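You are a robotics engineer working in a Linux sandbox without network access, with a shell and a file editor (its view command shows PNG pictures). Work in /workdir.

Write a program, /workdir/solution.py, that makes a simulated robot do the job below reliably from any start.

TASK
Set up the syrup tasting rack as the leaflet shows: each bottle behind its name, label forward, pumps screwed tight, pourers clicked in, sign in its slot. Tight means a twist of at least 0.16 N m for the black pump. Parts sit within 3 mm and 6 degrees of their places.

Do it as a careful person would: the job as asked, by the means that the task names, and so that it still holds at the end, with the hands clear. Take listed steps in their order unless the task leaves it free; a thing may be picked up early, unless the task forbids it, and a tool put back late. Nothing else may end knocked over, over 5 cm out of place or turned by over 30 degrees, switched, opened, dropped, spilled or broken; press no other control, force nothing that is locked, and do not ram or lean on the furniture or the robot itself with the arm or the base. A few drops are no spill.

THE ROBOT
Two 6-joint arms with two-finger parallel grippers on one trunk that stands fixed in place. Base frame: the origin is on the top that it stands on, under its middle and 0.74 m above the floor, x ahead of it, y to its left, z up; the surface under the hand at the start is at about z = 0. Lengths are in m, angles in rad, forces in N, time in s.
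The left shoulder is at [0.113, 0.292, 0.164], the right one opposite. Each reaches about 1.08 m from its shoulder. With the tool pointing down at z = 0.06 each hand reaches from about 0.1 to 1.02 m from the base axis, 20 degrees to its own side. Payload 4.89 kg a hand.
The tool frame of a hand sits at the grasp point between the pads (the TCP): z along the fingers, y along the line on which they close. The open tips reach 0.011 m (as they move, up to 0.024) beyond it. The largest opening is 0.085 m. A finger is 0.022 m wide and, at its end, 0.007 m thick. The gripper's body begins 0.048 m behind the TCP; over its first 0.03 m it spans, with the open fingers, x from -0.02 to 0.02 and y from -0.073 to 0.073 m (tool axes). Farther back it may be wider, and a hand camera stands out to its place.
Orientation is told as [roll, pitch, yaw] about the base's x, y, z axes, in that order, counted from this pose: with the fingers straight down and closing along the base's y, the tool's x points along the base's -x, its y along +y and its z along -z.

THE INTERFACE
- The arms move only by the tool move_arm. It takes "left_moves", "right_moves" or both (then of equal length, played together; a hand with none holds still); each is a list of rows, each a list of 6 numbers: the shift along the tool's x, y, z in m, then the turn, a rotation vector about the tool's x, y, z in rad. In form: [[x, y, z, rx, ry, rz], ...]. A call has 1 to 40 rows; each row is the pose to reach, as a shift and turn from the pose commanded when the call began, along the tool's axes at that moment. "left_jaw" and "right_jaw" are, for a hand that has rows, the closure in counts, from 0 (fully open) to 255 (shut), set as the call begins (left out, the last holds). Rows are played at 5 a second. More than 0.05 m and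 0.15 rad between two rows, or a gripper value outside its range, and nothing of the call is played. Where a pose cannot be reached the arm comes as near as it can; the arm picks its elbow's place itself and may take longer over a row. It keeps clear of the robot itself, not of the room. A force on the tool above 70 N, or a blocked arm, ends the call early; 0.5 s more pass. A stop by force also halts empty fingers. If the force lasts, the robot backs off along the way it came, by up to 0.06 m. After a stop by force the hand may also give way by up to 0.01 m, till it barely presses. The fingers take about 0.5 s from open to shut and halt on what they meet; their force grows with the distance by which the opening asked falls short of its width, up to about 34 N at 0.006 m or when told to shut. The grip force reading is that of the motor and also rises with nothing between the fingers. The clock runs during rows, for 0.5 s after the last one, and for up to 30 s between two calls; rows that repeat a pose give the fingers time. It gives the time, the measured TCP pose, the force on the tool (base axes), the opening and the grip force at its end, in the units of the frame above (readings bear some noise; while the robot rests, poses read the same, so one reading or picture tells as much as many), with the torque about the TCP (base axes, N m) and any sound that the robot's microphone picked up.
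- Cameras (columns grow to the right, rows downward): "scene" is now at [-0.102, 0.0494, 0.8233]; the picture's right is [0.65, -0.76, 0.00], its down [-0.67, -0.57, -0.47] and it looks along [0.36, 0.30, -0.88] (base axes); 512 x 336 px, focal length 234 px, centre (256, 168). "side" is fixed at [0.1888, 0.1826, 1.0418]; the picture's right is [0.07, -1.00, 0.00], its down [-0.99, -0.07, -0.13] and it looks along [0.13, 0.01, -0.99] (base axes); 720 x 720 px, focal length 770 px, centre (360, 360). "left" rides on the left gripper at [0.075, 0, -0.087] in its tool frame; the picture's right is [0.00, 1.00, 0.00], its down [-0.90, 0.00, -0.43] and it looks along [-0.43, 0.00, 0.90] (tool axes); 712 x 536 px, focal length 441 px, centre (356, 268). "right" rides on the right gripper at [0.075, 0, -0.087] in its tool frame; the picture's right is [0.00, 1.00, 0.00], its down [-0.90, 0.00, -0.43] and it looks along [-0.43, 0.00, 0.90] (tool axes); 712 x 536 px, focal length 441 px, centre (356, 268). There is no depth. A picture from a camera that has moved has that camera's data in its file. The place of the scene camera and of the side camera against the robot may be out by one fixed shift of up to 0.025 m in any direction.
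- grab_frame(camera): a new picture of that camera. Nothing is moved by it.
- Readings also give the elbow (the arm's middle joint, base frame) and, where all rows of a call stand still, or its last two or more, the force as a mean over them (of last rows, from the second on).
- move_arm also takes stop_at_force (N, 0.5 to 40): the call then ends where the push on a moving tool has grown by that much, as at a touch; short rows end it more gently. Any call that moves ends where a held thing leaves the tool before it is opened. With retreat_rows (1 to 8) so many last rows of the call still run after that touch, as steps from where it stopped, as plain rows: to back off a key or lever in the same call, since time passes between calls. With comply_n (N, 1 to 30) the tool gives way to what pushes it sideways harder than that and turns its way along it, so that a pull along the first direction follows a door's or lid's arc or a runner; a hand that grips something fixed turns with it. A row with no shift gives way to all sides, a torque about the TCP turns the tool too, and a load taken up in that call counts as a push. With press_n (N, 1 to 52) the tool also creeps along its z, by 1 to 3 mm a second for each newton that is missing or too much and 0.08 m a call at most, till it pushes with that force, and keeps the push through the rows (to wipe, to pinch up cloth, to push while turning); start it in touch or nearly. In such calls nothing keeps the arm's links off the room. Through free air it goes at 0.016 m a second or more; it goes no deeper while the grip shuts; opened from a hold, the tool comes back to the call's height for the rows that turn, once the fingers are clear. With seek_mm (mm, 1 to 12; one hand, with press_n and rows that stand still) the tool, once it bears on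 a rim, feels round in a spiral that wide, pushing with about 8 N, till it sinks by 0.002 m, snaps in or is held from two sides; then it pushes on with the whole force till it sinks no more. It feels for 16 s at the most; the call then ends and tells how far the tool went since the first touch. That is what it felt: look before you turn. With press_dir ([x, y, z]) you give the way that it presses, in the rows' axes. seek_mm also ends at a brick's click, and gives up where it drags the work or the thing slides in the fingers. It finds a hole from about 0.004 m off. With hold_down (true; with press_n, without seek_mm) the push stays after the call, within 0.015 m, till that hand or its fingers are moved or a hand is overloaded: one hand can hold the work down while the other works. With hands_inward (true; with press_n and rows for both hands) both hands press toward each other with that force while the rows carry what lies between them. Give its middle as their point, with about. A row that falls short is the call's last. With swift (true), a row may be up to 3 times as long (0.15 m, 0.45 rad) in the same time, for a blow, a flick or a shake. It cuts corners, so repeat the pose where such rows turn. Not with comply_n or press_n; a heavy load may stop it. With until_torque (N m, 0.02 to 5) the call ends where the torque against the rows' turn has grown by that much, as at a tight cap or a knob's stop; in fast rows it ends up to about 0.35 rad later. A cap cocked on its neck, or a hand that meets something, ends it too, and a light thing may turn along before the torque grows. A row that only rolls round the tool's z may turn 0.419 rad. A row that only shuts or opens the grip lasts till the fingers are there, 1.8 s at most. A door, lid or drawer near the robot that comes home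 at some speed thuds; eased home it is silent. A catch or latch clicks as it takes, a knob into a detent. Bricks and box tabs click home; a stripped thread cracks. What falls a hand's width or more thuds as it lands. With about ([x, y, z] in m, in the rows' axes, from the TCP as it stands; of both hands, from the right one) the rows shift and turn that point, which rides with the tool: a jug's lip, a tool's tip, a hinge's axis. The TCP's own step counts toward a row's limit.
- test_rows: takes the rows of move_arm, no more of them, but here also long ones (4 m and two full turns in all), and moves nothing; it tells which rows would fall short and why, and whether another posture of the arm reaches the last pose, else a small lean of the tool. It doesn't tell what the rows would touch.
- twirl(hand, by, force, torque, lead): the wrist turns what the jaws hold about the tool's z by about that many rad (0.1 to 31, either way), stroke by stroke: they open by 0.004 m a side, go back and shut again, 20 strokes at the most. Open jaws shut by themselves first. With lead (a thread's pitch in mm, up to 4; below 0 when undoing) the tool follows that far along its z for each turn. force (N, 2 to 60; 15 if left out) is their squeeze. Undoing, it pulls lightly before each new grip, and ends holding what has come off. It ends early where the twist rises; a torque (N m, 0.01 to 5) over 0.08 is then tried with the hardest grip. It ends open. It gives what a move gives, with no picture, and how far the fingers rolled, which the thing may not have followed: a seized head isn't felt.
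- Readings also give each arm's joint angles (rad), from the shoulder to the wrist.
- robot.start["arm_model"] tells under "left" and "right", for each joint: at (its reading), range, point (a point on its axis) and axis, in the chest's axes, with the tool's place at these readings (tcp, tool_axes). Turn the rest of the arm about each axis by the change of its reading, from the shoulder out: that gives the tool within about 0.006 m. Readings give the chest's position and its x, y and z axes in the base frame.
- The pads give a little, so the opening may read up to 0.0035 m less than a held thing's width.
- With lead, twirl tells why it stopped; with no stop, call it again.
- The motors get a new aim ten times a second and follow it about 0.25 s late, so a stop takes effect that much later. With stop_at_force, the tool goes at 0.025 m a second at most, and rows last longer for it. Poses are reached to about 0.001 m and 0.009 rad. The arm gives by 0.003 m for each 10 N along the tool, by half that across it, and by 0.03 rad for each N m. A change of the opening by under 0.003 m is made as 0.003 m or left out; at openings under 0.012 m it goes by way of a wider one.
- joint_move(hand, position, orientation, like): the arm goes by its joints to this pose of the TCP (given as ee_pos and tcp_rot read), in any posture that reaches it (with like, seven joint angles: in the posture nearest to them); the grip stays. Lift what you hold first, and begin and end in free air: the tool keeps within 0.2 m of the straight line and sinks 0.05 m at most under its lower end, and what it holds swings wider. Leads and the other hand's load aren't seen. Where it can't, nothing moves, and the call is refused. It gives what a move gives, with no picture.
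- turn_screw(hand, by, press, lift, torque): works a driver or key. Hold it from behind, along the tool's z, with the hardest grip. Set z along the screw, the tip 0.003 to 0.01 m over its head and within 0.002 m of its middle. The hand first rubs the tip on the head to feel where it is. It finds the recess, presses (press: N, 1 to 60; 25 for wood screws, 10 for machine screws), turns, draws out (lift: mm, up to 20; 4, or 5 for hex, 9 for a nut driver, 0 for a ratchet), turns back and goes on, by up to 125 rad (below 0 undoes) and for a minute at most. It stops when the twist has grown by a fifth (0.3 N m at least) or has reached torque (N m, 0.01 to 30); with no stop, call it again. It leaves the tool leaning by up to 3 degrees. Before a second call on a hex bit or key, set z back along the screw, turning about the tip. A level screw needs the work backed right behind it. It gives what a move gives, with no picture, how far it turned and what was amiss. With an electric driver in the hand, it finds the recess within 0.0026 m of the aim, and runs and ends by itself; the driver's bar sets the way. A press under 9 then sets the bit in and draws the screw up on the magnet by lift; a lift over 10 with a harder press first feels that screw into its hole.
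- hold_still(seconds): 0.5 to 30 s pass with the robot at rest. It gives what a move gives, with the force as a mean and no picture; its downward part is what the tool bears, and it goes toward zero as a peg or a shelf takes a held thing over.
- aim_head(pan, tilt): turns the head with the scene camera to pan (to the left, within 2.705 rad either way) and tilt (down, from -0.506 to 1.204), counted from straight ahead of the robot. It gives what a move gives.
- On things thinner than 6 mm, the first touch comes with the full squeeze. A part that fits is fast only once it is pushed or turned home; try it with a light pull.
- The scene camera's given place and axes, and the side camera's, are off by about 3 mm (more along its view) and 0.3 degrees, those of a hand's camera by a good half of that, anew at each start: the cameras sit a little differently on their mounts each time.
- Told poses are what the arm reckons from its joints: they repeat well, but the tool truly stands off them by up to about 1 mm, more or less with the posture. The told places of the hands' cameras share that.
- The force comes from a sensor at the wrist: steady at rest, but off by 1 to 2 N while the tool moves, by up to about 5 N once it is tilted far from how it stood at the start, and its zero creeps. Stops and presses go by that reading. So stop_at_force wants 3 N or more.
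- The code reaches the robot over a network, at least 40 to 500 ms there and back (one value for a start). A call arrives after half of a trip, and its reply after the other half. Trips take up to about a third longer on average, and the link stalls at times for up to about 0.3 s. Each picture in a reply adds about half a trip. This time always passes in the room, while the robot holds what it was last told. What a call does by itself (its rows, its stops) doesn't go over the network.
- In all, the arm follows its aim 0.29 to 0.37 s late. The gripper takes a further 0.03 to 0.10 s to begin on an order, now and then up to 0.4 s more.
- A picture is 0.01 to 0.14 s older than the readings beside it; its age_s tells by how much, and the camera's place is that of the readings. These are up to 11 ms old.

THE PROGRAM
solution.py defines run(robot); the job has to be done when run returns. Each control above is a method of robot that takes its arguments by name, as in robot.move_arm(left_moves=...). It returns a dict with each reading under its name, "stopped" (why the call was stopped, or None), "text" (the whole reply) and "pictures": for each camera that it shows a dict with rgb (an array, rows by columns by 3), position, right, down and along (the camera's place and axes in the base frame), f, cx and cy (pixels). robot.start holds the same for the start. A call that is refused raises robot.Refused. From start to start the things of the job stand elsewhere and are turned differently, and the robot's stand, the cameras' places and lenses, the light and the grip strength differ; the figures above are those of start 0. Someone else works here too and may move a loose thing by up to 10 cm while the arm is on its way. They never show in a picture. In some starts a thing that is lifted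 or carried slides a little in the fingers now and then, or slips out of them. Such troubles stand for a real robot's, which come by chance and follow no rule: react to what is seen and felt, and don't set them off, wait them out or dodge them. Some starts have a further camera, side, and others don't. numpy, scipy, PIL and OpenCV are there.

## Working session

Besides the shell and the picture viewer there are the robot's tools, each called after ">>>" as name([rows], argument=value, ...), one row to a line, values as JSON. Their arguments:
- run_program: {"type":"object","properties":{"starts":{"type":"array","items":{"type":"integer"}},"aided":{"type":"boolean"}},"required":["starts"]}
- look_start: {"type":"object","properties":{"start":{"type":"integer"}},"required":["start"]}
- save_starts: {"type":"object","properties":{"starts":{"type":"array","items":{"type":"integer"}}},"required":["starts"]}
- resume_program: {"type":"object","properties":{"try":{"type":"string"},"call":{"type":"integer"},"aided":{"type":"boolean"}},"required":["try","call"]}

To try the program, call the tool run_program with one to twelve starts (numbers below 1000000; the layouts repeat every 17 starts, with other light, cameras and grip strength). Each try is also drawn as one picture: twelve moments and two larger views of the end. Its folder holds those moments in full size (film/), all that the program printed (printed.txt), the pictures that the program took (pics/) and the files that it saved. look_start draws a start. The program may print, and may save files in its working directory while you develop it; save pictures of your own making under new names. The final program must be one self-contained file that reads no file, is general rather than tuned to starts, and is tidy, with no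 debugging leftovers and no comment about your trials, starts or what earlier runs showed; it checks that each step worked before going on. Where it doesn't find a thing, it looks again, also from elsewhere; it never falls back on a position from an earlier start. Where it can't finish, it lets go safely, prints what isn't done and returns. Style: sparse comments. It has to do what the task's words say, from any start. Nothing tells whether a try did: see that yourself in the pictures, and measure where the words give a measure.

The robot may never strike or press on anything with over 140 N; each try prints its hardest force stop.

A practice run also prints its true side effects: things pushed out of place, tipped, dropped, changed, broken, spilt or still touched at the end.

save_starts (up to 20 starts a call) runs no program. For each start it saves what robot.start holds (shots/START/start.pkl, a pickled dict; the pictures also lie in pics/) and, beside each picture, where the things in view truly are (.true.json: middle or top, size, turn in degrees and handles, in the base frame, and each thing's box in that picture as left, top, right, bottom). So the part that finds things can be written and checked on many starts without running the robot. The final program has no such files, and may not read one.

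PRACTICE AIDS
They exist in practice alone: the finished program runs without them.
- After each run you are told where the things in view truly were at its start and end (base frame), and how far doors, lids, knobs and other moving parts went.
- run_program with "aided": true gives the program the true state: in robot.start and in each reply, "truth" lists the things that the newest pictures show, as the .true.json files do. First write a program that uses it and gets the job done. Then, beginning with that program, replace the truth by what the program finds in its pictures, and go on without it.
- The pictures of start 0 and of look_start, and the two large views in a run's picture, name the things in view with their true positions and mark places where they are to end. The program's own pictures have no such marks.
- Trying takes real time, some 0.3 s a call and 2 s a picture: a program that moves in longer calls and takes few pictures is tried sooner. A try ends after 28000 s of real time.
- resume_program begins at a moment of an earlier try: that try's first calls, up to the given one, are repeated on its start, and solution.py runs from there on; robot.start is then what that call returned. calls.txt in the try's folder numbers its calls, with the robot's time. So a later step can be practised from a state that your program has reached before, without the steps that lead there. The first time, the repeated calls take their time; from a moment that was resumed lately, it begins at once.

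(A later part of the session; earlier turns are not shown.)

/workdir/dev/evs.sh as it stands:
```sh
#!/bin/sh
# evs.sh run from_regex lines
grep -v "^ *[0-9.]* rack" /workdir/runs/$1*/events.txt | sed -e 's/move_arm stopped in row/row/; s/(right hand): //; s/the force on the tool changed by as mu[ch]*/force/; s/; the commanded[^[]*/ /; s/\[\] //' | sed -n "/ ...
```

```bash
cd /workdir && dev/evs.sh 026_start114 "== caramel call" 14; echo ...; dev/evs.sh 026_start114 "== sign" 50 | grep -v "call [0-9]* row" ; echo; dev/evs.sh 026_start131 "== caramel call" 8;  dev/evs.sh 026_start131 "== sign" 14; grep -h -A4 "== .* pump" runs/026*/events.txt | grep hold | cut -c1-120
```

```text
 228.6 == caramel call 117
 228.6 plan grip [ -1.5   1.5 117.8 -11.8   4.9 134.6] lean 10 9 goal [463.8 227.5   0. ] 0
 245.9 recheck True [-0.7 -0.7 -0.  -1.3  0. ] pic 22
 252.4 recheck raised it is not where it was
 252.4 take raised it is not where it was
 299.8 update 4 missing fallen [] pic 29
 299.8 == caramel call 150
 299.8 plan grip [ -1.5   1.5 117.8 -11.8   4.9 134.6] lean 10 9 goal [463.8 227.5   0. ] 0
 314.7 recheck True [-0.8 -0.7 -0.  -1.5  0. ] pic 30
 321.3 recheck raised it is not where it was
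 321.3 take raised it is not where it was
 368.5 update 4 missing fallen [] pic 37
 368.5 == caramel call 182
 368.5 plan grip [ -1.5   1.5 117.8 -11.8   4.9 134.6] lean 10 9 goal [463.8 227.5   0. ] 0
...
1179.2 == sign call 559
1187.8 recheck True [-0.2  0.6 -0.   0.5  0. ] pic 96
1194.5 recheck True [-0.1  0.7 -0.   0.4  0. ] pic 97
1207.7 hold [-1.2  0.2 -3.1 -0.   1.5  0. ] [-2.1  0.2  8.4 -0.1  0. ] pic 98
1211.0 lower False [ 0.   0.3 37.4  0.2  0.  -0.1]
1215.0 hold [-1.4  0.5 -2.4 -0.   1.1  0.1] [-0.   0.3  7.6  0.   2. ] pic 99
1218.4 lower False [-0.6 -0.  36.3 -0.3  0.  -0. ]
1222.5 hold [-1.7  0.3 -2.6 -0.   1.   0.1] [-0.1  0.5  8.4 -0.4  2. ] pic 100
1226.0 lower False [-0.1  0.  36.5  0.2 -0.1 -0.1]
1229.9 hold [-2.1  0.1 -2.   0.   0.6  0. ] [ 0.3  0.8  7.5 -0.   2. ] pic 101
1234.5 lower False [-0.1  0.4  8.2  0.1  0.2  0.5]
1238.5 hold [-1.9  0.3 -4.1  0.   1.   0.1] [-0.6  0.   8.9 -0.5  2. ] pic 102
1241.9 lower False [-0.9 -0.1 40.2  0.1  0.1 -0.1]
1245.8 hold [-3.1  0.4 -4.2  0.   1.7  0.1] [-0.7  0.4  8.8 -0.2  2. ] pic 103
1249.3 lower False [ 0.5  0.4 37.2  0.3 -0.3 -0.2]
1253.3 hold [-4.3  0.4 -3.5  0.   1.8  0.1] [ 1.2  0.1  7.9 -0.2  3. ] pic 104
1256.8 lower False [ 0.3 -0.6 36.2 -0.2  0.2  0.3]
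1260.8 hold [-2.6  0.5 -2.2  0.   0.1  0.1] [ 2.7  0.9  7.1 -0.2  5. ] pic 105
1265.3 lower False [ 1.4  0.2  8.6 -0.1 -0.3 -0.3]
1277.3 lower False [-1.7 -0.  28.  -0.   0.6  0.1]
1281.1 lower False [ 0.2  0.8  8.4  0.3 -0.3  0.1]
1284.0 lower False [-0.  -1.  28.1 -0.3  0.1 -0.3]
1287.8 lower False [-0.5  0.6  8.3  0.3 -0.1  0.2]
1290.8 lower False [ 0.4 -0.7 28.2 -0.4  0.1  0.1]
1293.8 lower False [-0.1  0.4 28.2  0.3 -0.1 -0.4]
1296.8 lower False [-0.2 -1.  28.  -0.3  0.2  0.3]
1343.4 update 4 missing ['sign'] fallen pic 111
1385.3 update 4 missing fallen [('sign', array([194.6, -24.1,  29.3]), array([ 0.6, -0.8, -0.3]))] pic 117
1385.3 == sign call 682
1385.3 plan raised the hand cannot get at it
1385.3 take raised the hand cannot get at it
1453.2 update 4 missing ['sign'] fallen pic 123
1483.8 update 4 missing fallen [('sign', array([194.7, -24.1,  29.1]), array([ 0.6, -0.8, -0.3]))] pic 127
1483.8 == sign call 716
1483.8 plan raised the hand cannot get at it

 218.0 == caramel call 117
 218.0 plan grip [ -1.5   1.5 117.8 -11.8   4.9 134.6] lean 10 9 goal [463.8 229.    0. ] 0
 235.0 recheck True [ 0.7  0.3 -0.  -0.2  0. ] pic 22
 241.2 recheck raised it is not where it was
 241.2 take raised it is not where it was
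 286.1 update 4 missing fallen [] pic 29
 286.1 == caramel call 150
 286.1 plan grip [ -1.5   1.5 117.8 -11.8   4.9 134.6] lean 10 9 goal [463.8 229.    0. ] 0
1084.9 == sign call 534
1093.0 recheck True [-0.9 -0.1  0.   0.7  0. ] pic 72
1099.4 recheck True [-0.9  0.   0.   0.7  0. ] pic 73
1111.9 hold [-1.6  0.1 -2.   0.1  0.8  0. ] [-0.6 -0.9  1.3  0.1  0. ] pic 74
1113.6    call 552 row 8 force [ 82.5  65.4 115.7] [0.0, -0.4, 0.5]
1116.4 lower True [-0.7 -0.3  1.7 -0.   0.4 -0.2]
1122.3 recheck raised it is not where it was
1122.3 inspect raised it is not where it was
1166.6 update 4 missing fallen [] pic 81
1166.6 == sign call 581
1177.0 recheck True [ 0.2 -0.2 -0.   1.   0. ] pic 82
1177.0 inspect [ 0.5 -0.5 -0.   0.6]
 746.6 hold [-0.   0.7  0.5 -0.1 -0.6 -0.1] [-0.1  0.1 -0.1  0.2  0. ] pic 80
 935.8 hold [-1.2  0.4  0.6 -0.1 -0.1  0.5] [ 0.2 -0.4  0.1 -1.4  0. ] pic 85
 357.9 hold [-0.1  0.3 -0.4 -0.  -0.6  0.5] [ 2.1  1.2 -1.  -0.5  6. ] pic 36
 536.7 hold [-0.6  0.3 -0.1 -0.2 -0.3  0.8] [ 1.  -0.   0.1 -0.8  0. ] pic 41
 712.9 hold [-0.2  0.4 -0.2 -0.2 -0.6  0.1] [ 0.2 -0.3  0.1  0.3  0. ] pic 46
 308.4 hold [ 0.7  0.   0.5 -0.  -0.6 -0.4] [ 0.1  1.  -0.3  0.1  2. ] pic 36
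 467.0 hold [-1.5 -0.3 -4.3  0.2  3.3  1. ] [-0.2 -0.6 -0.  -1.2  4. ] pic 41
 626.9 hold [ 0.7 -0.2  1.3  0.  -0.4 -0.9] [ 0.3  0.7 -0.6  0.6  0. ] pic 46
 334.8 hold [-0.9 -0.2 -7.2  0.   3.   0.1] [-0.4 -1.   1.1  0.1  4. ] pic 37
 500.0 hold [-1.1 -0.3  0.5  0.  -0.1  0.4] [-0.6 -0.4 -0.3 -1.   0. ] pic 42
 663.9 hold [ 0.2 -0.4 -0.   0.1 -0.6 -0.3] [-0.3  0.8  0.2  0.   0. ] pic 47
 487.3 hold [-0.6  0.1  0.4  0.  -0.6 -0.3] [-0.2  0.2  0.1  0.1  0. ] pic 51
 667.2 hold [-0.9  0.   0.7  0.1 -0.3  0.3] [-0.7  0.1 -0.2 -0.5  0. ] pic 56
 851.3 hold [ 0.1  0.1  0.3  0.2 -0.5 -0.4] [0.1 0.1 0.  0.  0. ] pic 61
 303.0 hold [ 0.1  0.   0.4 -0.1 -0.4  0.2] [ 1.3  0.5 -0.8  0.1  6. ] pic 36
 460.2 hold [-0.7 -0.1  0.5  0.2 -0.2  0.4] [-0.1 -0.3 -0.4 -1.1  0. ] pic 41
 616.9 hold [ 0.8  0.1 -0.3  0.2 -0.5 -0.4] [ 0.5 -0.1 -0.  -0.4  0. ] pic 46
```

```bash
cd /workdir && wc -l fin/*.py && cat build.sh && cat fin/a_geom.py fin/b_arm.py
```

```text
   73 fin/a_geom.py
  162 fin/b_arm.py
  200 fin/c_view.py
  307 fin/d_things.py
  157 fin/e_scene.py
  116 fin/f_plan.py
  297 fin/g_job.py
 1312 total
#!/bin/sh
cd /workdir; cat fin/[a-z]_*.py $1 > solution.py && python -c "exec(open('solution.py').read())" && wc -l solution.py
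"""Sets up the syrup tasting rack: bottles first, then pumps, pourers and the sign."""
import re
from dataclasses import dataclass, field
from itertools import chain, combinations_with_replacement

import cv2
import numpy as np
from scipy.ndimage import gaussian_filter
from scipy.spatial.transform import Rotation

rad = np.radians
inv = np.linalg.inv
norm = np.linalg.norm


class Trouble(Exception):
    """A step could not be done."""


# ---------------------------------------------------------------- poses (4 x 4)

def pose(rotation=np.eye(3), position=(0, 0, 0)):
    result = np.eye(4)
    result[:3, :3] = rotation
    result[:3, 3] = position
    return result


def shift(x=0.0, y=0.0, z=0.0):
    return pose(position=(x, y, z))


def turn(x=0.0, y=0.0, z=0.0):
    return pose(Rotation.from_rotvec((x, y, z)).as_matrix())


def upright(x, y, z, yaw):
    return shift(x, y, z) @ turn(z=yaw)


def as_row(p):
    return np.r_[p[:3, 3], Rotation.from_matrix(p[:3, :3]).as_rotvec()]


def from_row(row):
    return shift(*row[:3]) @ turn(*row[3:])


def apply(p, points):
    return np.asarray(points) @ p[:3, :3].T + p[:3, 3]


def yaw_of(p):
    return np.arctan2(p[1, 0] - p[0, 1], p[0, 0] + p[1, 1])


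def tilt_of(p):
    return np.arccos(np.clip(p[2, 2], -1, 1))


def wrap(angle):
    return (angle + np.pi) % (2 * np.pi) - np.pi


def apart(a, b):
    return norm(a[:2, 3] - b[:2, 3])


def at_height(p, z):
    return shift(z=z - p[2, 3]) @ p


DOWN = turn(y=np.pi)


# ---------------------------------------------------------------- arms

MIRROR = np.diag([1.0, -1, 1, 1])
FLANGE = pose(np.array([[-1.0, 0, 0], [0, 0, 1], [0, 1, 0]]))
BASE = np.array([0.06, -0.42, 0.164])
UPPER, FORE, OFFSET, WRIST, TOOL = 0.425, 0.392, 0.134, 0.1, 0.242
ROLL_LIMIT = 3.0
FULL_OPENING = 0.085
HOVER_Z, CROSS_Z = 0.20, 0.24
LEFT_PARKED = (-2.6, 0.0, 1.4, 1.4, 1.571, -1.0)


def forearm_end(q):
    return shift(*BASE) @ turn(z=q[0]) @ shift(y=OFFSET) @ turn(y=q[1]) @ shift(z=UPPER) @ turn(y=q[2]) @ shift(z=FORE)


def forward(q):
    """Tool pose of the right arm; the left arm is its mirror image."""
    return forearm_end(q) @ turn(y=-q[3]) @ shift(x=WRIST) @ turn(x=-q[4]) @ shift(y=TOOL) @ turn(y=q[5]) @ FLANGE


def joints_for(p):
    """Joint angles of the right arm, elbow up, or None where the elbow would be about straight."""
    w = p[:3, 3] - TOOL * p[:3, 2] - BASE
    pan = np.arctan2(w[1], w[0]) - np.arcsin(OFFSET / max(np.hypot(w[0], w[1]), OFFSET))
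    z, w = apply(turn(z=-pan), [p[:3, 2], w])
    tilt, pitch = np.arccos(np.clip(z[1], -1, 1)), np.arctan2(-z[0], -z[2])
    x, y = w[0] - WRIST * np.cos(pitch), w[2] + WRIST * np.sin(pitch)
    c = (x * x + y * y - UPPER ** 2 - FORE ** 2) / (2 * UPPER * FORE)
    if abs(c) > np.cos(0.2):
        return None
    elbow = np.arccos(c)
    lift = np.arctan2(x, y) - np.arctan2(FORE * np.sin(elbow), UPPER + FORE * c)
    rest = inv(turn(z=pan) @ turn(y=pitch) @ turn(x=-tilt)) @ p @ FLANGE.T
    return np.array([wrap(pan), lift, elbow, lift + elbow - pitch, tilt, np.arctan2(rest[0, 2], rest[0, 0])])


def distance(p):
    return norm(p[:2, 3] - BASE[:2])


def eased(p, pivot=None):
    """The tool pose, leant about the pivot as far as it takes to be in reach."""
    out, centre = (p[:2, 3] - BASE[:2]) / distance(p), shift(*(p if pivot is None else pivot)[:3, 3])
    for lean in np.arange(0, 0.9, 0.004):
        leant = centre @ turn(lean * out[1], -lean * out[0]) @ inv(centre) @ p
        if joints_for(leant) is not None:
            return leant
    raise Trouble("a place is out of reach")


def workable(p):
    q = joints_for(p)
    return q is not None and abs(q[5]) < ROLL_LIMIT


def drawn_back(tool):
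    return tool @ shift(z=min(tool[2, 3] - HOVER_Z, 0))


class Arm:
    """Moves one hand. Rows count from the commanded pose, which is tracked in `aim`."""

    def __init__(self, robot, hand, reading):
        self.robot, self.hand, self.reading = robot, hand, reading
        self.aim = self.pose()
        self.sounds = []

    def read(self, name):
        return np.array(self.reading[f"{self.hand}_{name}"])

    def pose(self):
        return pose(Rotation.from_euler("xyz", self.read("tcp_rot")).as_matrix(), self.read("ee_pos")) @ DOWN

    def joints(self):
        return np.delete(self.read("joint angles"), 2)

    def take_reading(self, reading):
        self.reading = reading
        self.sounds += re.findall("snap|pop", " ".join(re.findall("^heard.*", reading["text"], re.MULTILINE)))

    def settle(self):
        self.take_reading(self.robot.hold_still(seconds=0.5))

    def play(self, poses, opening=None, **options):
        """Plays tool poses as rows; returns whether a touch or a twist that was asked for ended them."""
        for i in range(0, len(poses), 22):
            rows = poses[i:i + 22]
            order = {f"{self.hand}_moves": [as_row(inv(self.aim) @ p).tolist() for p in rows]}
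            if opening is not None:
                order[f"{self.hand}_jaw"] = max(round(255 * (1 - opening / FULL_OPENING)), 0)
            try:
                self.take_reading(self.robot.move_arm(**order, **options))
            except self.robot.Refused as refusal:
                raise Trouble(str(refusal)) from None
            stopped = self.reading["stopped"]
            error = as_row(inv(rows[-1]) @ self.pose())
            if stopped or "press_n" in options or norm(error[:3]) > 0.015:
                self.aim = self.pose()
            else:
                free = norm(self.read("contact_force")) < 6
                self.aim = rows[-1] @ from_row(error * (0.25 if free else 0))
            if stopped and ("left the tool" in stopped or not {"stop_at_force", "until_torque"} & set(options)):
                raise Trouble(stopped)
            if stopped:
                return True
        return False

    def jaws(self, opening):
        self.play([self.aim] * 3, opening)
        return float(self.read("opening"))

    def follow(self, path, step=0.036, **options):
        """Plays path(t), t from 0 to 1, in as many rows as the limits ask."""
        count = 1
        while True:
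            poses = [path(k / count) for k in range(1, count + 1)]
            steps = np.array([as_row(inv(a) @ b) for a, b in zip([path(0)] + poses, poses)])
            excess = max(norm(steps[:, :3], axis=1).max() / step, norm(steps[:, 3:], axis=1).max() / 0.12)
            if excess <= 1 or count > 150:
                return self.play(poses, **options)
            count = max(count + 1, int(count * min(excess, 3)))

    def line(self, goal, pivot=None, **options):
        """Straight to the goal, the wrist turning the way that its range allows."""
        start, now, then = self.aim, self.joints(), joints_for(eased(goal, pivot))
        yaws = [yaw_of(p @ DOWN) for p in (start, goal)]
        swing = wrap(yaws[1] - yaws[0])
        if abs(swing) > 0.1 or apart(start, goal) > 0.03:
            swing += 2 * np.pi * round((then[0] - then[5] - now[0] + now[5] - swing) / (2 * np.pi))
        first, last = (pose((turn(z=-yaw) @ p)[:3, :3]) for yaw, p in zip(yaws, (start, goal)))
        tilt = as_row(inv(first) @ last)
        return self.follow(lambda t: eased(
            upright(*(start[:3, 3] + t * (goal[:3, 3] - start[:3, 3])), yaws[0] + t * swing)
            @ first @ from_row(tilt * t), pivot), **options)

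    def approach(self, goal):
        if self.line(goal, step=0.01, stop_at_force=6):
            raise Trouble("the hand met something")

    def lift(self, by, **options):
        return self.line(shift(z=by) @ self.aim, **options)

    def rise(self, z):
        if self.aim[2, 3] < z - 0.003:
            self.line(at_height(self.aim, z))

    def travel(self, goal, z, pivot=None, opening=None):
        """Up to the height z, across and down to the goal."""
        self.rise(z)
        self.line(at_height(goal, max(z, goal[2, 3])), opening=opening)
        if goal[2, 3] < z - 0.003:
            self.line(goal, pivot)


def park_left(robot, reading):
    left = Arm(robot, "left", reading)
    start = left.joints()
    left.follow(lambda t: MIRROR @ forward(start + t * (LEFT_PARKED - start)) @ MIRROR)
    return left.reading
```

```bash
cd /workdir && cat fin/c_view.py fin/d_things.py
```

```text
# ---------------------------------------------------------------- pictures
# A cue is a mix of the colour channels that is higher on a thing than beside it.

WARM = (1.0, 0.0, -1.0)
COOL = (-1.0, 0.0, 1.0)
STEEL = (-1.0, 0.0, 0.2)
GLASS = (-1.0, 0.0, 0.0)
DARK = (-0.33, -0.34, -0.33)
PALE = (0.33, 0.34, 0.33)
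CHROMA = np.array([[0.866, -0.866, 0.0], [0.5, 0.5, -1.0]])


def tint(hue):
    return tuple(np.array([np.cos(hue), np.sin(hue)]) @ CHROMA)


def hue_saturation_level(rgb):
    u, w = np.moveaxis(rgb @ CHROMA.T, -1, 0)
    level = rgb.mean(-1)
    return np.arctan2(w, u), np.hypot(u, w) / (level + 0.02), level


def finger_outline(opening):
    y, tip = opening / 2, 0.0225 - 0.0125 * (opening / FULL_OPENING) ** 2
    return np.array([(0.012, y + 0.009, tip), (0.012, y - 0.001, tip), (-0.012, y - 0.001, tip),
                     (-0.012, y - 0.001, -0.06), (0.02, 0.1, -0.06), (0.006, y + 0.034, tip - 0.034),
                     (0.006, y + 0.021, tip - 0.03), (0.007, y + 0.017, tip - 0.008)])


class View:
    """A picture of the hand camera, balanced so that the table top reads 1 in each channel."""

    def __init__(self, picture, tool, opening, mount):
        self.tool, self.focal = tool, picture["f"]
        self.centre = np.array([picture["cx"], picture["cy"]]) - 0.5
        self.camera = pose(np.c_[picture["right"], picture["down"], picture["along"]], picture["position"]) @ mount
        rgb = np.asarray(picture["rgb"], np.float32)
        free = np.pad(np.ones(np.array(rgb.shape[:2]) - 4, np.float32), 2)
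        for side in (1, -1):
            outline = self.project(apply(tool, finger_outline(opening) * (1, side, 1)))
            cv2.fillPoly(free, [np.int32(outline.round())], 0)
        pixels = rgb[free > 0][::7]
        darkest = pixels.min(1)
        self.image = np.dstack([rgb / np.median(pixels[darkest >= np.median(darkest)], 0), free])

    def project(self, points):
        local = apply(inv(self.camera), points)
        return self.centre + self.focal * local[..., :2] / np.maximum(local[..., 2:], 1e-3)

    def sample(self, pixels):
        """Colours at a grid of pixel places, and which of them are in the picture and clear of the fingers."""
        values = cv2.remap(self.image, np.float32(pixels), None, cv2.INTER_LINEAR)
        return values[..., :3], values[..., 3] > 0.99

    def blocking(self, points, columns, margin=0.0):
        """For each point, which columns stand between it and the camera."""
        ray = self.camera[:3, 3] - points
        below = (columns[:, 2] - points[:, 2:]) / np.maximum(ray[:, 2:], 1e-3)
        ray, offset = ray[:, None, :2], columns[:, :2] - points[:, None, :2]
        nearest = np.clip((offset * ray).sum(2) / ((ray * ray).sum(2) + 1e-9), 0, np.clip(below, 0, 1))
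        return (below > 0) & (norm(offset - nearest[..., None] * ray, axis=2) < columns[:, 3] + margin)

    def hidden(self, points, columns):
        if len(columns) == 0 or len(points) == 0:
            return np.zeros(len(points), bool)
        foot = np.r_[points[:, :2].mean(0), points[:, 2].min()]
        near = self.blocking(foot[None], columns, norm(points - foot, axis=1).max())[0]
        return self.blocking(points, columns[near]).any(1)


# ---------------------------------------------------------------- outlines
# A shape is a table of edge points: place, direction, the normals of the two faces that meet there, cue.
# An edge shows where just one of its faces looks at the camera.

def rectangle(width, depth, corner=0.0):
    arc = np.linspace(0, np.pi / 2, 4 if corner else 1)
    return np.vstack([np.c_[x * (width / 2 - corner) + corner * np.cos(arc + k * np.pi / 2),
                            y * (depth / 2 - corner) + corner * np.sin(arc + k * np.pi / 2)]
                      for k, (x, y) in enumerate(((1, 1), (-1, 1), (-1, -1), (1, -1)))])


def circle(diameter):
    angles = np.arange(24) * np.pi / 12
    return diameter / 2 * np.c_[np.cos(angles), np.sin(angles)]


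def edge(start, end, left, right, cue, pitch):
    start, end = np.array(start), np.array(end)
    count = max(1, round(norm(end - start) / pitch))
    places = start + (np.arange(count)[:, None] + 0.5) / count * (end - start)
    return np.c_[places, np.tile(np.r_[(end - start) / norm(end - start), left, right, cue], (count, 1))]


def patch(corners, z, cue, pitch=0.003):
    return np.vstack([edge((*a, z), (*b, z), (0, 0, 1), (0, 0, 0), cue, pitch)
                      for a, b in zip(corners, np.roll(corners, -1, 0))])


def prism(corners, bottom, top, cue, pitch=0.003, ends=(1, 1)):
    sides = np.roll(corners, -1, 0) - corners
    normals = np.c_[sides[:, 1], -sides[:, 0], np.zeros(len(sides))] / norm(sides, axis=1)[:, None]
    edges = []
    for a, side, before, normal in zip(corners, sides, np.roll(normals, 1, 0), normals):
        edges.append(edge((*a, bottom), (*a, top), before, normal, cue, pitch))
        if ends[0]:
            edges.append(edge((*a, bottom), (*(a + side), bottom), normal, (0, 0, -1), cue, pitch))
        if ends[1]:
            edges.append(edge((*a, top), (*(a + side), top), (0, 0, 1), normal, cue, pitch))
    return np.vstack(edges)


def moved(p, shape):
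    vectors = shape[:, 3:12].reshape(-1, 3) @ p[:3, :3].T
    return np.c_[apply(p, shape[:, :3]), vectors.reshape(-1, 9), shape[:, 12:]]


def rod(start, end, diameter, cue, pitch=0.002, ends=(0, 0)):
    way = np.subtract(end, start)
    frame = pose(Rotation.align_vectors([way], [(0, 0, 1)])[0].as_matrix(), start)
    return moved(frame, prism(circle(diameter), 0, norm(way), cue, pitch, ends))


# ---------------------------------------------------------------- fitting outlines to pictures

STEP = 0.5


def contrasts(view, shape, p, columns, reach):
    """For each edge point in sight: the contrast along its normal, and how motions shift it there."""
    shape = moved(p, shape)
    to_camera = view.camera[:3, 3] - shape[:, :3]
    left, right = ((shape[:, k:k + 3] * to_camera).sum(1) > 0 for k in (6, 9))
    shape[right, 3:6] *= -1
    shape = shape[left != right]
    shape = shape[~view.hidden(shape[:, :3], columns)]
    pixels = view.project(shape[:, :3])
    if len(shape) == 0:
        return np.zeros((0, 2 * reach + 1)), np.zeros((0, 12))
    along = view.project(shape[:, :3] + 1e-4 * shape[:, 3:6]) - pixels
    along /= norm(along, axis=1)[:, None] + 1e-12
    out = along[:, ::-1] * (-1, 1)
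    line = pixels[:, None] + STEP * np.arange(-reach - 2, reach + 3)[:, None] * out[:, None]
    samples = [view.sample(line + k * along[:, None]) for k in (-1.5, 0, 1.5)]
    level = (np.mean([rgb for rgb, _ in samples], 0) * shape[:, None, 12:]).sum(2)
    free = np.all([free for _, free in samples], 0)
    contrast = np.maximum(level[:, :-4] - level[:, 4:], 0) * free[:, :-4] * free[:, 4:]
    local = apply(inv(view.camera), shape[:, :3])
    slope = np.c_[out, -(out * local[:, :2]).sum(1) / local[:, 2]] * view.focal / local[:, 2:] / STEP
    own = slope @ (inv(view.camera) @ p)[:3, :3]
    motion = np.c_[own, np.cross(apply(inv(p), shape[:, :3]), own), -slope, -np.cross(local, slope)]
    seen = free[:, reach] & free[:, reach + 4]
    return contrast[seen], motion[seen]


def gather(views, shape, p, columns, reach):
    tables = [contrasts(view, shape, p, columns, reach) for view in views]
    return [np.vstack(column) for column in zip(*tables)]


def strength(contrast):
    return contrast ** 2 / (contrast ** 2 + 0.05 ** 2)


def search(views, shape, p, spread, columns):
    """The pose with the most edge support among many trials round p."""
    rng, reach, total = np.random.default_rng(0), 60, np.zeros(6)
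    for scale in (1.0, 0.5, 0.25, 0.12):
        contrast, motion = gather(views, shape, p @ from_row(total), columns, reach)
        if len(contrast) < 8:
            break
        trials = rng.normal(size=(1200, 6)) * spread * scale
        trials[0] = 0
        shifts = trials @ motion[:, :6].T
        blur = max(0.2 * np.sqrt(np.mean(shifts ** 2)), 0.6)
        support = cv2.GaussianBlur(np.pad(strength(contrast), ((0, 0), (1, 1))), (0, 1), blur, sigmaY=0.01)
        score = support[np.arange(len(support)), np.clip(shifts.round().astype(int) + reach + 1, 0, 2 * reach + 2)].mean(1)
        total += trials[np.argmax(score - 0.004 * (((total + trials) / (spread + 1e-9)) ** 2).sum(1))]
    return p @ from_row(total)


def fit(views, shape, start, spread, columns=(), mount_spread=np.zeros(6), doubt=10):
    """Returns the shape's pose, the share of its edges that show, and a correction of the camera's mount."""
    spreads = np.r_[spread, mount_spread] + 1e-9
    p, mount, reach = search(views, shape, start, np.array(spread), columns), np.eye(4), 12
    offsets = np.arange(-reach, reach + 1)
    for width in (4, 3, 3, 2, 2, 2, 2):
        contrast, motion = gather(views, shape, p, columns, reach)
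        if len(contrast) < 8:
            return start, 0.0, mount
        pull = contrast ** 2 * np.exp(-0.5 * (offsets / width) ** 2)
        miss = pull @ offsets / (pull.sum(1) + 1e-12)
        weighted = motion.T * strength(np.sqrt(pull.max(1))) / (1 + (miss / 2) ** 2) / 9
        drift = np.r_[as_row(inv(start) @ p), as_row(mount)]
        step = np.linalg.solve(weighted @ motion + np.diag(spreads ** -2), weighted @ (1.5 * miss) - drift / spreads ** 2)
        p, mount = p @ from_row(step[:6]), mount @ from_row(step[6:])
        for view in views:
            view.camera = view.camera @ from_row(step[6:])
    return p, strength(contrast[:, reach - 1:reach + 2].max(1)).sum() / (len(contrast) + doubt), mount


def best_fit(views, shape, starts, spread, columns, least=0.5, enough=0.62):
    """Fits from one start after another till one is good; None where none shows the shape."""
    best, best_share = None, least
    for start in starts:
        p, share, _ = fit(views, shape, start, spread, columns)
        if share > best_share:
            best, best_share = p, share
        if share > enough:
            break
    return best


# ---------------------------------------------------------------- finding things on the table

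CELL = 0.0025
TABLE = np.stack(np.meshgrid(np.arange(-0.1, 0.8, CELL), np.arange(-0.4, 0.65, CELL)), -1)
LEVELS = np.arange(CELL, 0.11, 2 * CELL)
TUMBLES = [turn(z=rad(yaw)) @ turn(y=rad(tilt)) @ turn(z=rad(roll))
           for tilt in (90, 60, 30, 0) for yaw in range(0, 360, 20 if tilt else 360) for roll in range(0, 360, 45)]
FLIPS = [pose(rotation) for rotation in Rotation.create_group("O").as_matrix()]


def flat(xy, yaw, z=0.0):
    return xy, xy, z, 0, 0, yaw


def coloured(hue, tolerance, least, most=9.0):
    def test(rgb):
        hues, saturation, level = hue_saturation_level(rgb)
        return ((abs(wrap(hues - rad(hue))) < rad(tolerance)) & (level > 0.22)
                & (saturation > least) & (saturation < most))
    return test


def darker_than(limit):
    def test(rgb):
        _, saturation, level = hue_saturation_level(rgb)
        return (level < limit) & (saturation < 0.25)
    return test


def chart(views, z, test):
    """How well the views agree, from -1 to 1, that the points at this height pass the test."""
    points = np.dstack([TABLE, np.full(TABLE.shape[:2], z)])
    votes = count = 0
    for view in views:
        rgb, free = view.sample(view.project(points))
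        free &= rgb.min(-1) < 1.15
        votes, count = votes + free * (2.0 * test(rgb) - 1), count + free
    return np.float32(votes / (count + 0.7))


def within(column, margin):
    return norm(TABLE - column[:2], axis=2) < column[3] + margin


def slabs(values, size, holes, yaws, columns):
    """Yields poses where a slab with square holes (x, width) matches the chart outside the columns, best first."""
    cells = int((np.hypot(*size) / 2 + 0.017) / CELL)
    grid = CELL * np.stack(np.meshgrid(*[np.arange(-cells, cells + 1)] * 2), -1)
    scores = []
    for yaw in yaws:
        local = grid @ turn(z=yaw)[:2, :2]
        inside, near = ((abs(local) < np.array(size) / 2 + margin).all(2) for margin in (0, 0.012))
        for x, width in holes:
            inside &= (abs(local - (x, 0)) > width / 2).any(2)
        kernel = inside / inside.sum() - (near & ~inside) / (near & ~inside).sum()
        scores.append(cv2.filter2D(values, -1, np.float32(kernel), borderType=cv2.BORDER_CONSTANT))
    score, best_yaw = np.max(scores, 0), yaws[np.argmax(scores, 0)]
    for column in columns:
        score[within(column, 0.012)] = -9
    for _ in range(4):
        cell = np.unravel_index(np.argmax(score), score.shape)
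        score[within((*TABLE[cell], 0, 0), 0.02)] = -9
        yield upright(*TABLE[cell], 0, best_yaw[cell])


def boxes(views, size, test, columns, near):
    """For one blob after another that passes the test, yields the poses in which a box fills it best."""
    votes = np.stack([chart(views, z, test) for z in LEVELS], -1)
    corner, step = np.r_[TABLE[0, 0], LEVELS[0]], CELL * np.array([1, 1, 2])
    rng = np.random.default_rng(0)
    around = rng.uniform(-0.5, 0.5, (2000, 3)) * (size + 0.02)
    points = np.r_[rng.uniform(-0.5, 0.5, (60, 3)) * size, around[(abs(around) > size / 2 + 0.002).any(1)][:90]]
    blur = max(size.min() / 3, 0.002)
    peaks = (gaussian_filter(votes, blur / step) - norm(TABLE - near, axis=2)[..., None]
             - gaussian_filter(votes, (3 * blur + 0.005) / step * (1, 1, 0.3)))
    for column in columns:
        peaks[within(column, 0.006)[..., None] & (LEVELS < column[2] + 0.015)] = -9
    for _ in range(6):
        i, j, k = np.unravel_index(np.argmax(peaks), peaks.shape)
        peaks[within((*TABLE[i, j], 0, 0.008), size.max() / 2)] = -9
        places, found = (*TABLE[i, j], LEVELS[k]) + rng.uniform(-0.4, 0.4, (600, 3)) * size.max(), []
        for p in TUMBLES:
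            cells = ((places[:, None] + apply(p, points) - corner) / step).round().astype(int)[..., [1, 0, 2]]
            values = votes[tuple(np.moveaxis(np.clip(cells, 0, np.array(votes.shape) - 1), 2, 0))]
            score = values[:, :60].mean(1) - values[:, 60:].mean(1)
            found.append((score.max(), shift(*places[np.argmax(score)]) @ p))
        yield [p for _, p in sorted(found, key=lambda item: -item[0])[:40]]


def fit_tumbled(views, shape, starts, spread, columns):
    """The best fit and its share, from the starts and from the best of them laid on their other sides."""
    results = []
    for keep in (2, 1, 0):
        results += [fit(views, shape, p, spread, columns, doubt=len(shape) / 4)[:2] for p in starts if tilt_of(p) < 2]
        results.sort(key=lambda result: -result[1] * (tilt_of(result[0]) < 2))
        starts = [p @ flip for p, share in results[:keep] for flip in FLIPS if share > 0.25]
    return results[0]


# ---------------------------------------------------------------- the things
# Each thing's frame has its front along -y. Balls (x, y, z, radius) stand for its bulk.
# Placed on the table they count as columns (x, y, top, radius).

POCKETS = (-0.180, -0.108, -0.036, 0.036, 0.108)
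SLOT = 0.183
SYRUPS = {"rose": (16, 25, 0.12), "mint": (168, 25, 0.1), "mango": (75, 9, 0.2),
          "blueberry": (274, 25, 0.1), "caramel": (53, 10, 0.1, 0.34)}
WOOD = (59, 8, 0.27)
THREAD_TURNS, THREAD_PITCH = 3, 0.003
ROBOT_COLUMNS = np.array([(0, 0, 1.0, 0.03), (0.06, 0.42, 0.23, 0.06), (0.13, 0.535, 0.65, 0.06)])


def row_of_balls(half, top, radius):
    return [(x, 0, top - radius, radius) for x in np.linspace(-half, half, int(2 * half / radius) + 2)]


def placed_columns(p, balls):
    balls = np.array(balls, float)
    return np.c_[apply(p, balls[:, :3]) + balls[:, 3:] * (0, 0, 1), balls[:, 3]]


@dataclass(frozen=True, eq=False)
class Holder:
    size: tuple
    level: float        # height at which its wood is looked for
    places: tuple
    hole: float
    shape: np.ndarray
    balls: list


RACK = Holder((0.44, 0.08), 0.04, POCKETS, 0.052, np.vstack(
    [prism(rectangle(0.44, 0.08), 0.02, 0.04, WARM, 0.006, ends=(0, 1)),
     patch(rectangle(0.066, 0.005) + (SLOT, 0), 0.038, COOL, 0.006)]
    + [patch(rectangle(0.0515, 0.0515) + (x, 0), 0.038, COOL, 0.006) for x in POCKETS]),
    row_of_balls(0.18, 0.04, 0.042))
STAND = Holder((0.194, 0.04), 0.103, (-0.068, 0.0, 0.068), 0.03,
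               prism(rectangle(0.194, 0.04, 0.004), 0.098, 0.103, WARM, 0.005),
               row_of_balls(0.075, 0.103, 0.024) + row_of_balls(0.075, 0.012, 0.037))
BLOCK = Holder((0.12, 0.044), 0.025, (-0.033, 0.033), 0.024,
               prism(rectangle(0.12, 0.044, 0.004), 0.0, 0.025, WARM, 0.004), row_of_balls(0.04, 0.025, 0.024))
REST = Holder((0.08, 0.045), 0.015, (0.0,), 0.0, np.vstack(
    [prism(rectangle(0.08, 0.05), 0.0, 0.006, WARM, 0.004, ends=(1, 0)),
     prism(rectangle(0.08, 0.027), 0.012, 0.026, WARM, 0.004, ends=(0, 1))]), row_of_balls(0.02, 0.026, 0.022))
HOLDERS = (RACK, STAND, BLOCK, REST)


@dataclass(frozen=True, eq=False)
class Grip:
    tool: np.ndarray    # in the part's frame
    opening: float


def from_above(z, opening, yaws, lean=0.0):
    return [Grip(upright(0, 0, z, rad(yaw)) @ turn(y=lean) @ DOWN, opening) for yaw in yaws]


def from_all_round(z, opening, step, slants, back=0.012):
    return [Grip(upright(0, 0, z, rad(yaw)) @ turn(y=rad(sign * slant)) @ shift(z=back) @ DOWN, opening)
            for yaw in range(0, 360, step) for slant in slants for sign in (1, -1)]


@dataclass(frozen=True, eq=False)
class Kind:
    grips: list         # the ordinary grips, best first
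    slanted: list       # grips for a part that has fallen or stands far off
    width: float
    holder: Holder
    rest: float         # height of its origin where it is supplied
    seat: float         # height of its origin where it bears in the rack
    mouth: float        # height of the opening that it enters
    depth: float        # how far it goes in
    touch: float        # the push that tells that it bears
    slack: float        # how much higher than reckoned it may bear
    play: tuple         # how it may slide in the fingers, in the tool's axes
    aside: tuple        # the tool's shift that opens the view on it above its seat
    box: tuple          # size of its most telling piece
    middle: float       # height of that piece
    shape: np.ndarray   # edges that show where it stands
    more: np.ndarray    # further edges that show where it lies
    balls: list


FRONT = shift(y=-0.025) @ turn(x=np.pi / 2)
BOTTLE = Kind(
    grips=from_above(0.118, 0.05, (90, 75, 105, 60, 120)),
    slanted=(from_all_round(0.106, 0.05, 15, range(10, 50, 5)) + from_all_round(0.052, 0.085, 45, (45, 60, 75, 90))
             + from_all_round(0.035, 0.085, 45, (105, 120, 135))),
    width=0.024, holder=None, rest=0.0, seat=0.01, mouth=0.04, depth=0.03, touch=9, slack=0.016,
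    play=(0.002, 0.0007, 0.004, 0.004, 0.03, 0.05), aside=(0, 0), box=(0.045, 0.045, 0.064), middle=0.037,
    shape=moved(FRONT, np.vstack([patch(rectangle(0.041, 0.0385) + (0, 0.0513), 0, PALE, 0.002),
                                  patch(rectangle(0.041, 0.0076) + (0, 0.059), 0, DARK, 0.002)])),
    more=np.vstack([prism(rectangle(0.05, 0.05, 0.007), 0.0, 0.075, GLASS, 0.005, ends=(1, 0)),
                    rod((0, 0, 0.094), (0, 0, 0.112), 0.024, GLASS, ends=(0, 1))]),
    balls=[(0, 0, 0.025, 0.031), (0, 0, 0.054, 0.031), (0, 0, 0.099, 0.013)])
PUMP = Kind(
    grips=from_above(0.026, 0.055, (-90, -110, -70, 90, 70, 110)),
    slanted=from_all_round(0.008, 0.055, 5, (30, 45, 90), 0.016),
    width=0.034, holder=STAND, rest=0.103, seat=0.1142, mouth=0.122, depth=0.088, touch=5, slack=0.005,
    play=(0.003, 0.0007, 0.005, 0.004, 0.06, 0.1), aside=(-0.025, 0), box=(0.032, 0.032, 0.04), middle=0.018,
    shape=np.vstack([prism(circle(0.034), 0.0, 0.0195, DARK), prism(circle(0.021), 0.039, 0.041, DARK, ends=(0, 1)),
                     rod((0, -0.015, 0.0346), (0, -0.042, 0.0346), 0.0066, DARK, 0.0015)]),
    more=np.vstack([rod((0, 0, 0.03), (0, 0, 0.039), 0.021, DARK), rod((0, 0, -0.08), (0, 0, -0.03), 0.005, PALE, 0.005)]),
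    balls=[(0, 0, 0.005, 0.017), (0, 0, 0.031, 0.011), (0, -0.025, 0.036, 0.006), (0, -0.042, 0.036, 0.006),
           (0, 0, -0.04, 0.004), (0, 0, -0.08, 0.004)])
DIP_TUBE = rod((0, 0, -0.08), (0, 0, -0.042), 0.005, DARK, ends=(1, 0))
POURER = Kind(
    grips=from_above(0.025, 0.044, (-90, -110, -70, -130, -50, -150, -30, -170, -10, 170, 10)),
    slanted=from_all_round(0.0055, 0.044, 5, (30, 45, 90), 0.018),
    width=0.028, holder=BLOCK, rest=0.025, seat=0.123, mouth=0.122, depth=0.018, touch=5, slack=0.005,
    play=(0.0015, 0.0007, 0.002, 0.004, 0.02, 0.15), aside=(0, 0), box=(0.018, 0.018, 0.018), middle=-0.009,
    shape=np.vstack([prism(circle(0.0282), 0.0, 0.011, STEEL),
                     rod((0, 0, 0.028), (0, -0.0047, 0.04), 0.007, STEEL, 0.001),
                     rod((0, -0.0047, 0.04), (0, -0.0134, 0.055), 0.0057, STEEL, 0.001),
                     rod((0, -0.0134, 0.055), (0, -0.014, 0.056), 0.005, STEEL, ends=(0, 1))]),
    more=rod((0, 0, -0.018), (0, 0, -0.001), 0.0185, DARK, ends=(1, 0)),
    balls=[(0, 0, 0.002, 0.014), (0, -0.008, 0.047, 0.011), (0, 0, -0.009, 0.01)])
SIGN = Kind(
    grips=from_above(0.106, 0.03, (0, 180)) + from_above(0.106, 0.03, (180,), lean=0.35),
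    slanted=from_all_round(0.09, 0.03, 180, (15, 30, 45), 0.01),
    width=0.004, holder=REST, rest=0.006, seat=0.01, mouth=0.04, depth=0.03, touch=5, slack=0.005,
    play=(0.002, 0.0005, 0.003, 0.004, 0.02, 0.005), aside=(0, 0.012), box=(0.064, 0.004, 0.11), middle=0.055,
    shape=np.vstack([prism(rectangle(0.064, 0.004), 0.0, 0.11, DARK, 0.006)] + [
        edge((x, -0.001, z), (x, 0.001, z), *faces, DARK, 0.0002) for x, z, faces in (
            (0.032, 0.0, ((1, 0, 0), (0, 0, -1))), (-0.032, 0.0, ((0, 0, -1), (-1, 0, 0))),
            (0.032, 0.11, ((0, 0, 1), (1, 0, 0))), (-0.032, 0.11, ((-1, 0, 0), (0, 0, 1))))]),
    more=np.vstack([moved(turn(z=yaw) @ turn(x=np.pi / 2), patch(rectangle(width, 0.007) + (0, z), 0.002, PALE))
                    for yaw in (0, np.pi) for width, z in ((0.022, 0.0935), (0.024, 0.0785), (0.046, 0.0635))]),
    balls=row_of_balls(0.029, 0.11, 0.004) + [(x, 0, z, 0.004) for x in (-0.029, 0.029) for z in (0.004, 0.04, 0.075)])
STEPS = (BOTTLE, PUMP, POURER, SIGN)


@dataclass(eq=False)
class Part:
    name: str
    kind: Kind
    along: float                # its place along the rack
    pose: np.ndarray = None
    last_seen: np.ndarray = None
    views: tuple = ()           # pictures of it where it now stands
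    turned: float = 0.0         # how far it is screwed on
    sounds: list = field(default_factory=list)
    tries: int = 0
    done: bool = False

    @property
    def balls(self):
        return self.kind.balls

    @property
    def clicked(self):
        return self.sounds[-1:] == ["snap"]

    @property
    def standing(self):
        return self.pose is not None and tilt_of(self.pose) < 0.14

    @property
    def cue(self):
        return tint(rad(SYRUPS[self.name][0]))

    @property
    def syrup(self):
        return patch(rectangle(0.0453, 0.0453, 0.0042), 0.0687, self.cue, 0.002)

    @property
    def shape(self):
        return np.vstack([self.syrup, self.kind.shape]) if self.kind is BOTTLE else self.kind.shape

    @property
    def whole(self):
        if self.kind is BOTTLE:
            syrup = prism(rectangle(0.0453, 0.0453, 0.0042), 0.005, 0.0687, self.cue, 0.005)
            return np.vstack([syrup, BOTTLE.shape[::2], BOTTLE.more])
        return np.vstack([self.kind.shape, self.kind.more])

    @property
    def hanging(self):
        return np.vstack([self.shape, DIP_TUBE]) if self.kind is PUMP else self.shape


def label_contrast(view, bottle, columns):
    """How much paler than its band the bottle's front is, and how many pixels the band covers."""
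    x, z = np.meshgrid(np.linspace(-0.018, 0.018, 19), np.arange(0.040, 0.0765, 0.001))
    points = apply(bottle @ FRONT, np.dstack([x, z, 0 * x]))
    pixels = view.project(points)
    rgb, free = view.sample(pixels)
    behind = apply(inv(bottle @ FRONT), view.camera[:3, 3])[2] < 0
    if behind or not free.all() or view.hidden(points[8:30:7, ::6].reshape(-1, 3), columns).any():
        return 0.0, 0.0
    rows, band = np.convolve(rgb.min(2).mean(1), np.ones(5) / 5, "valid"), np.arange(12, 23)
    area = cv2.contourArea(np.float32(pixels[[15, 15, 23, 23], [0, -1, -1, 0]]))
    return (np.minimum(rows[band - 8], rows[band + 7]) - rows[band]).max(), area
```

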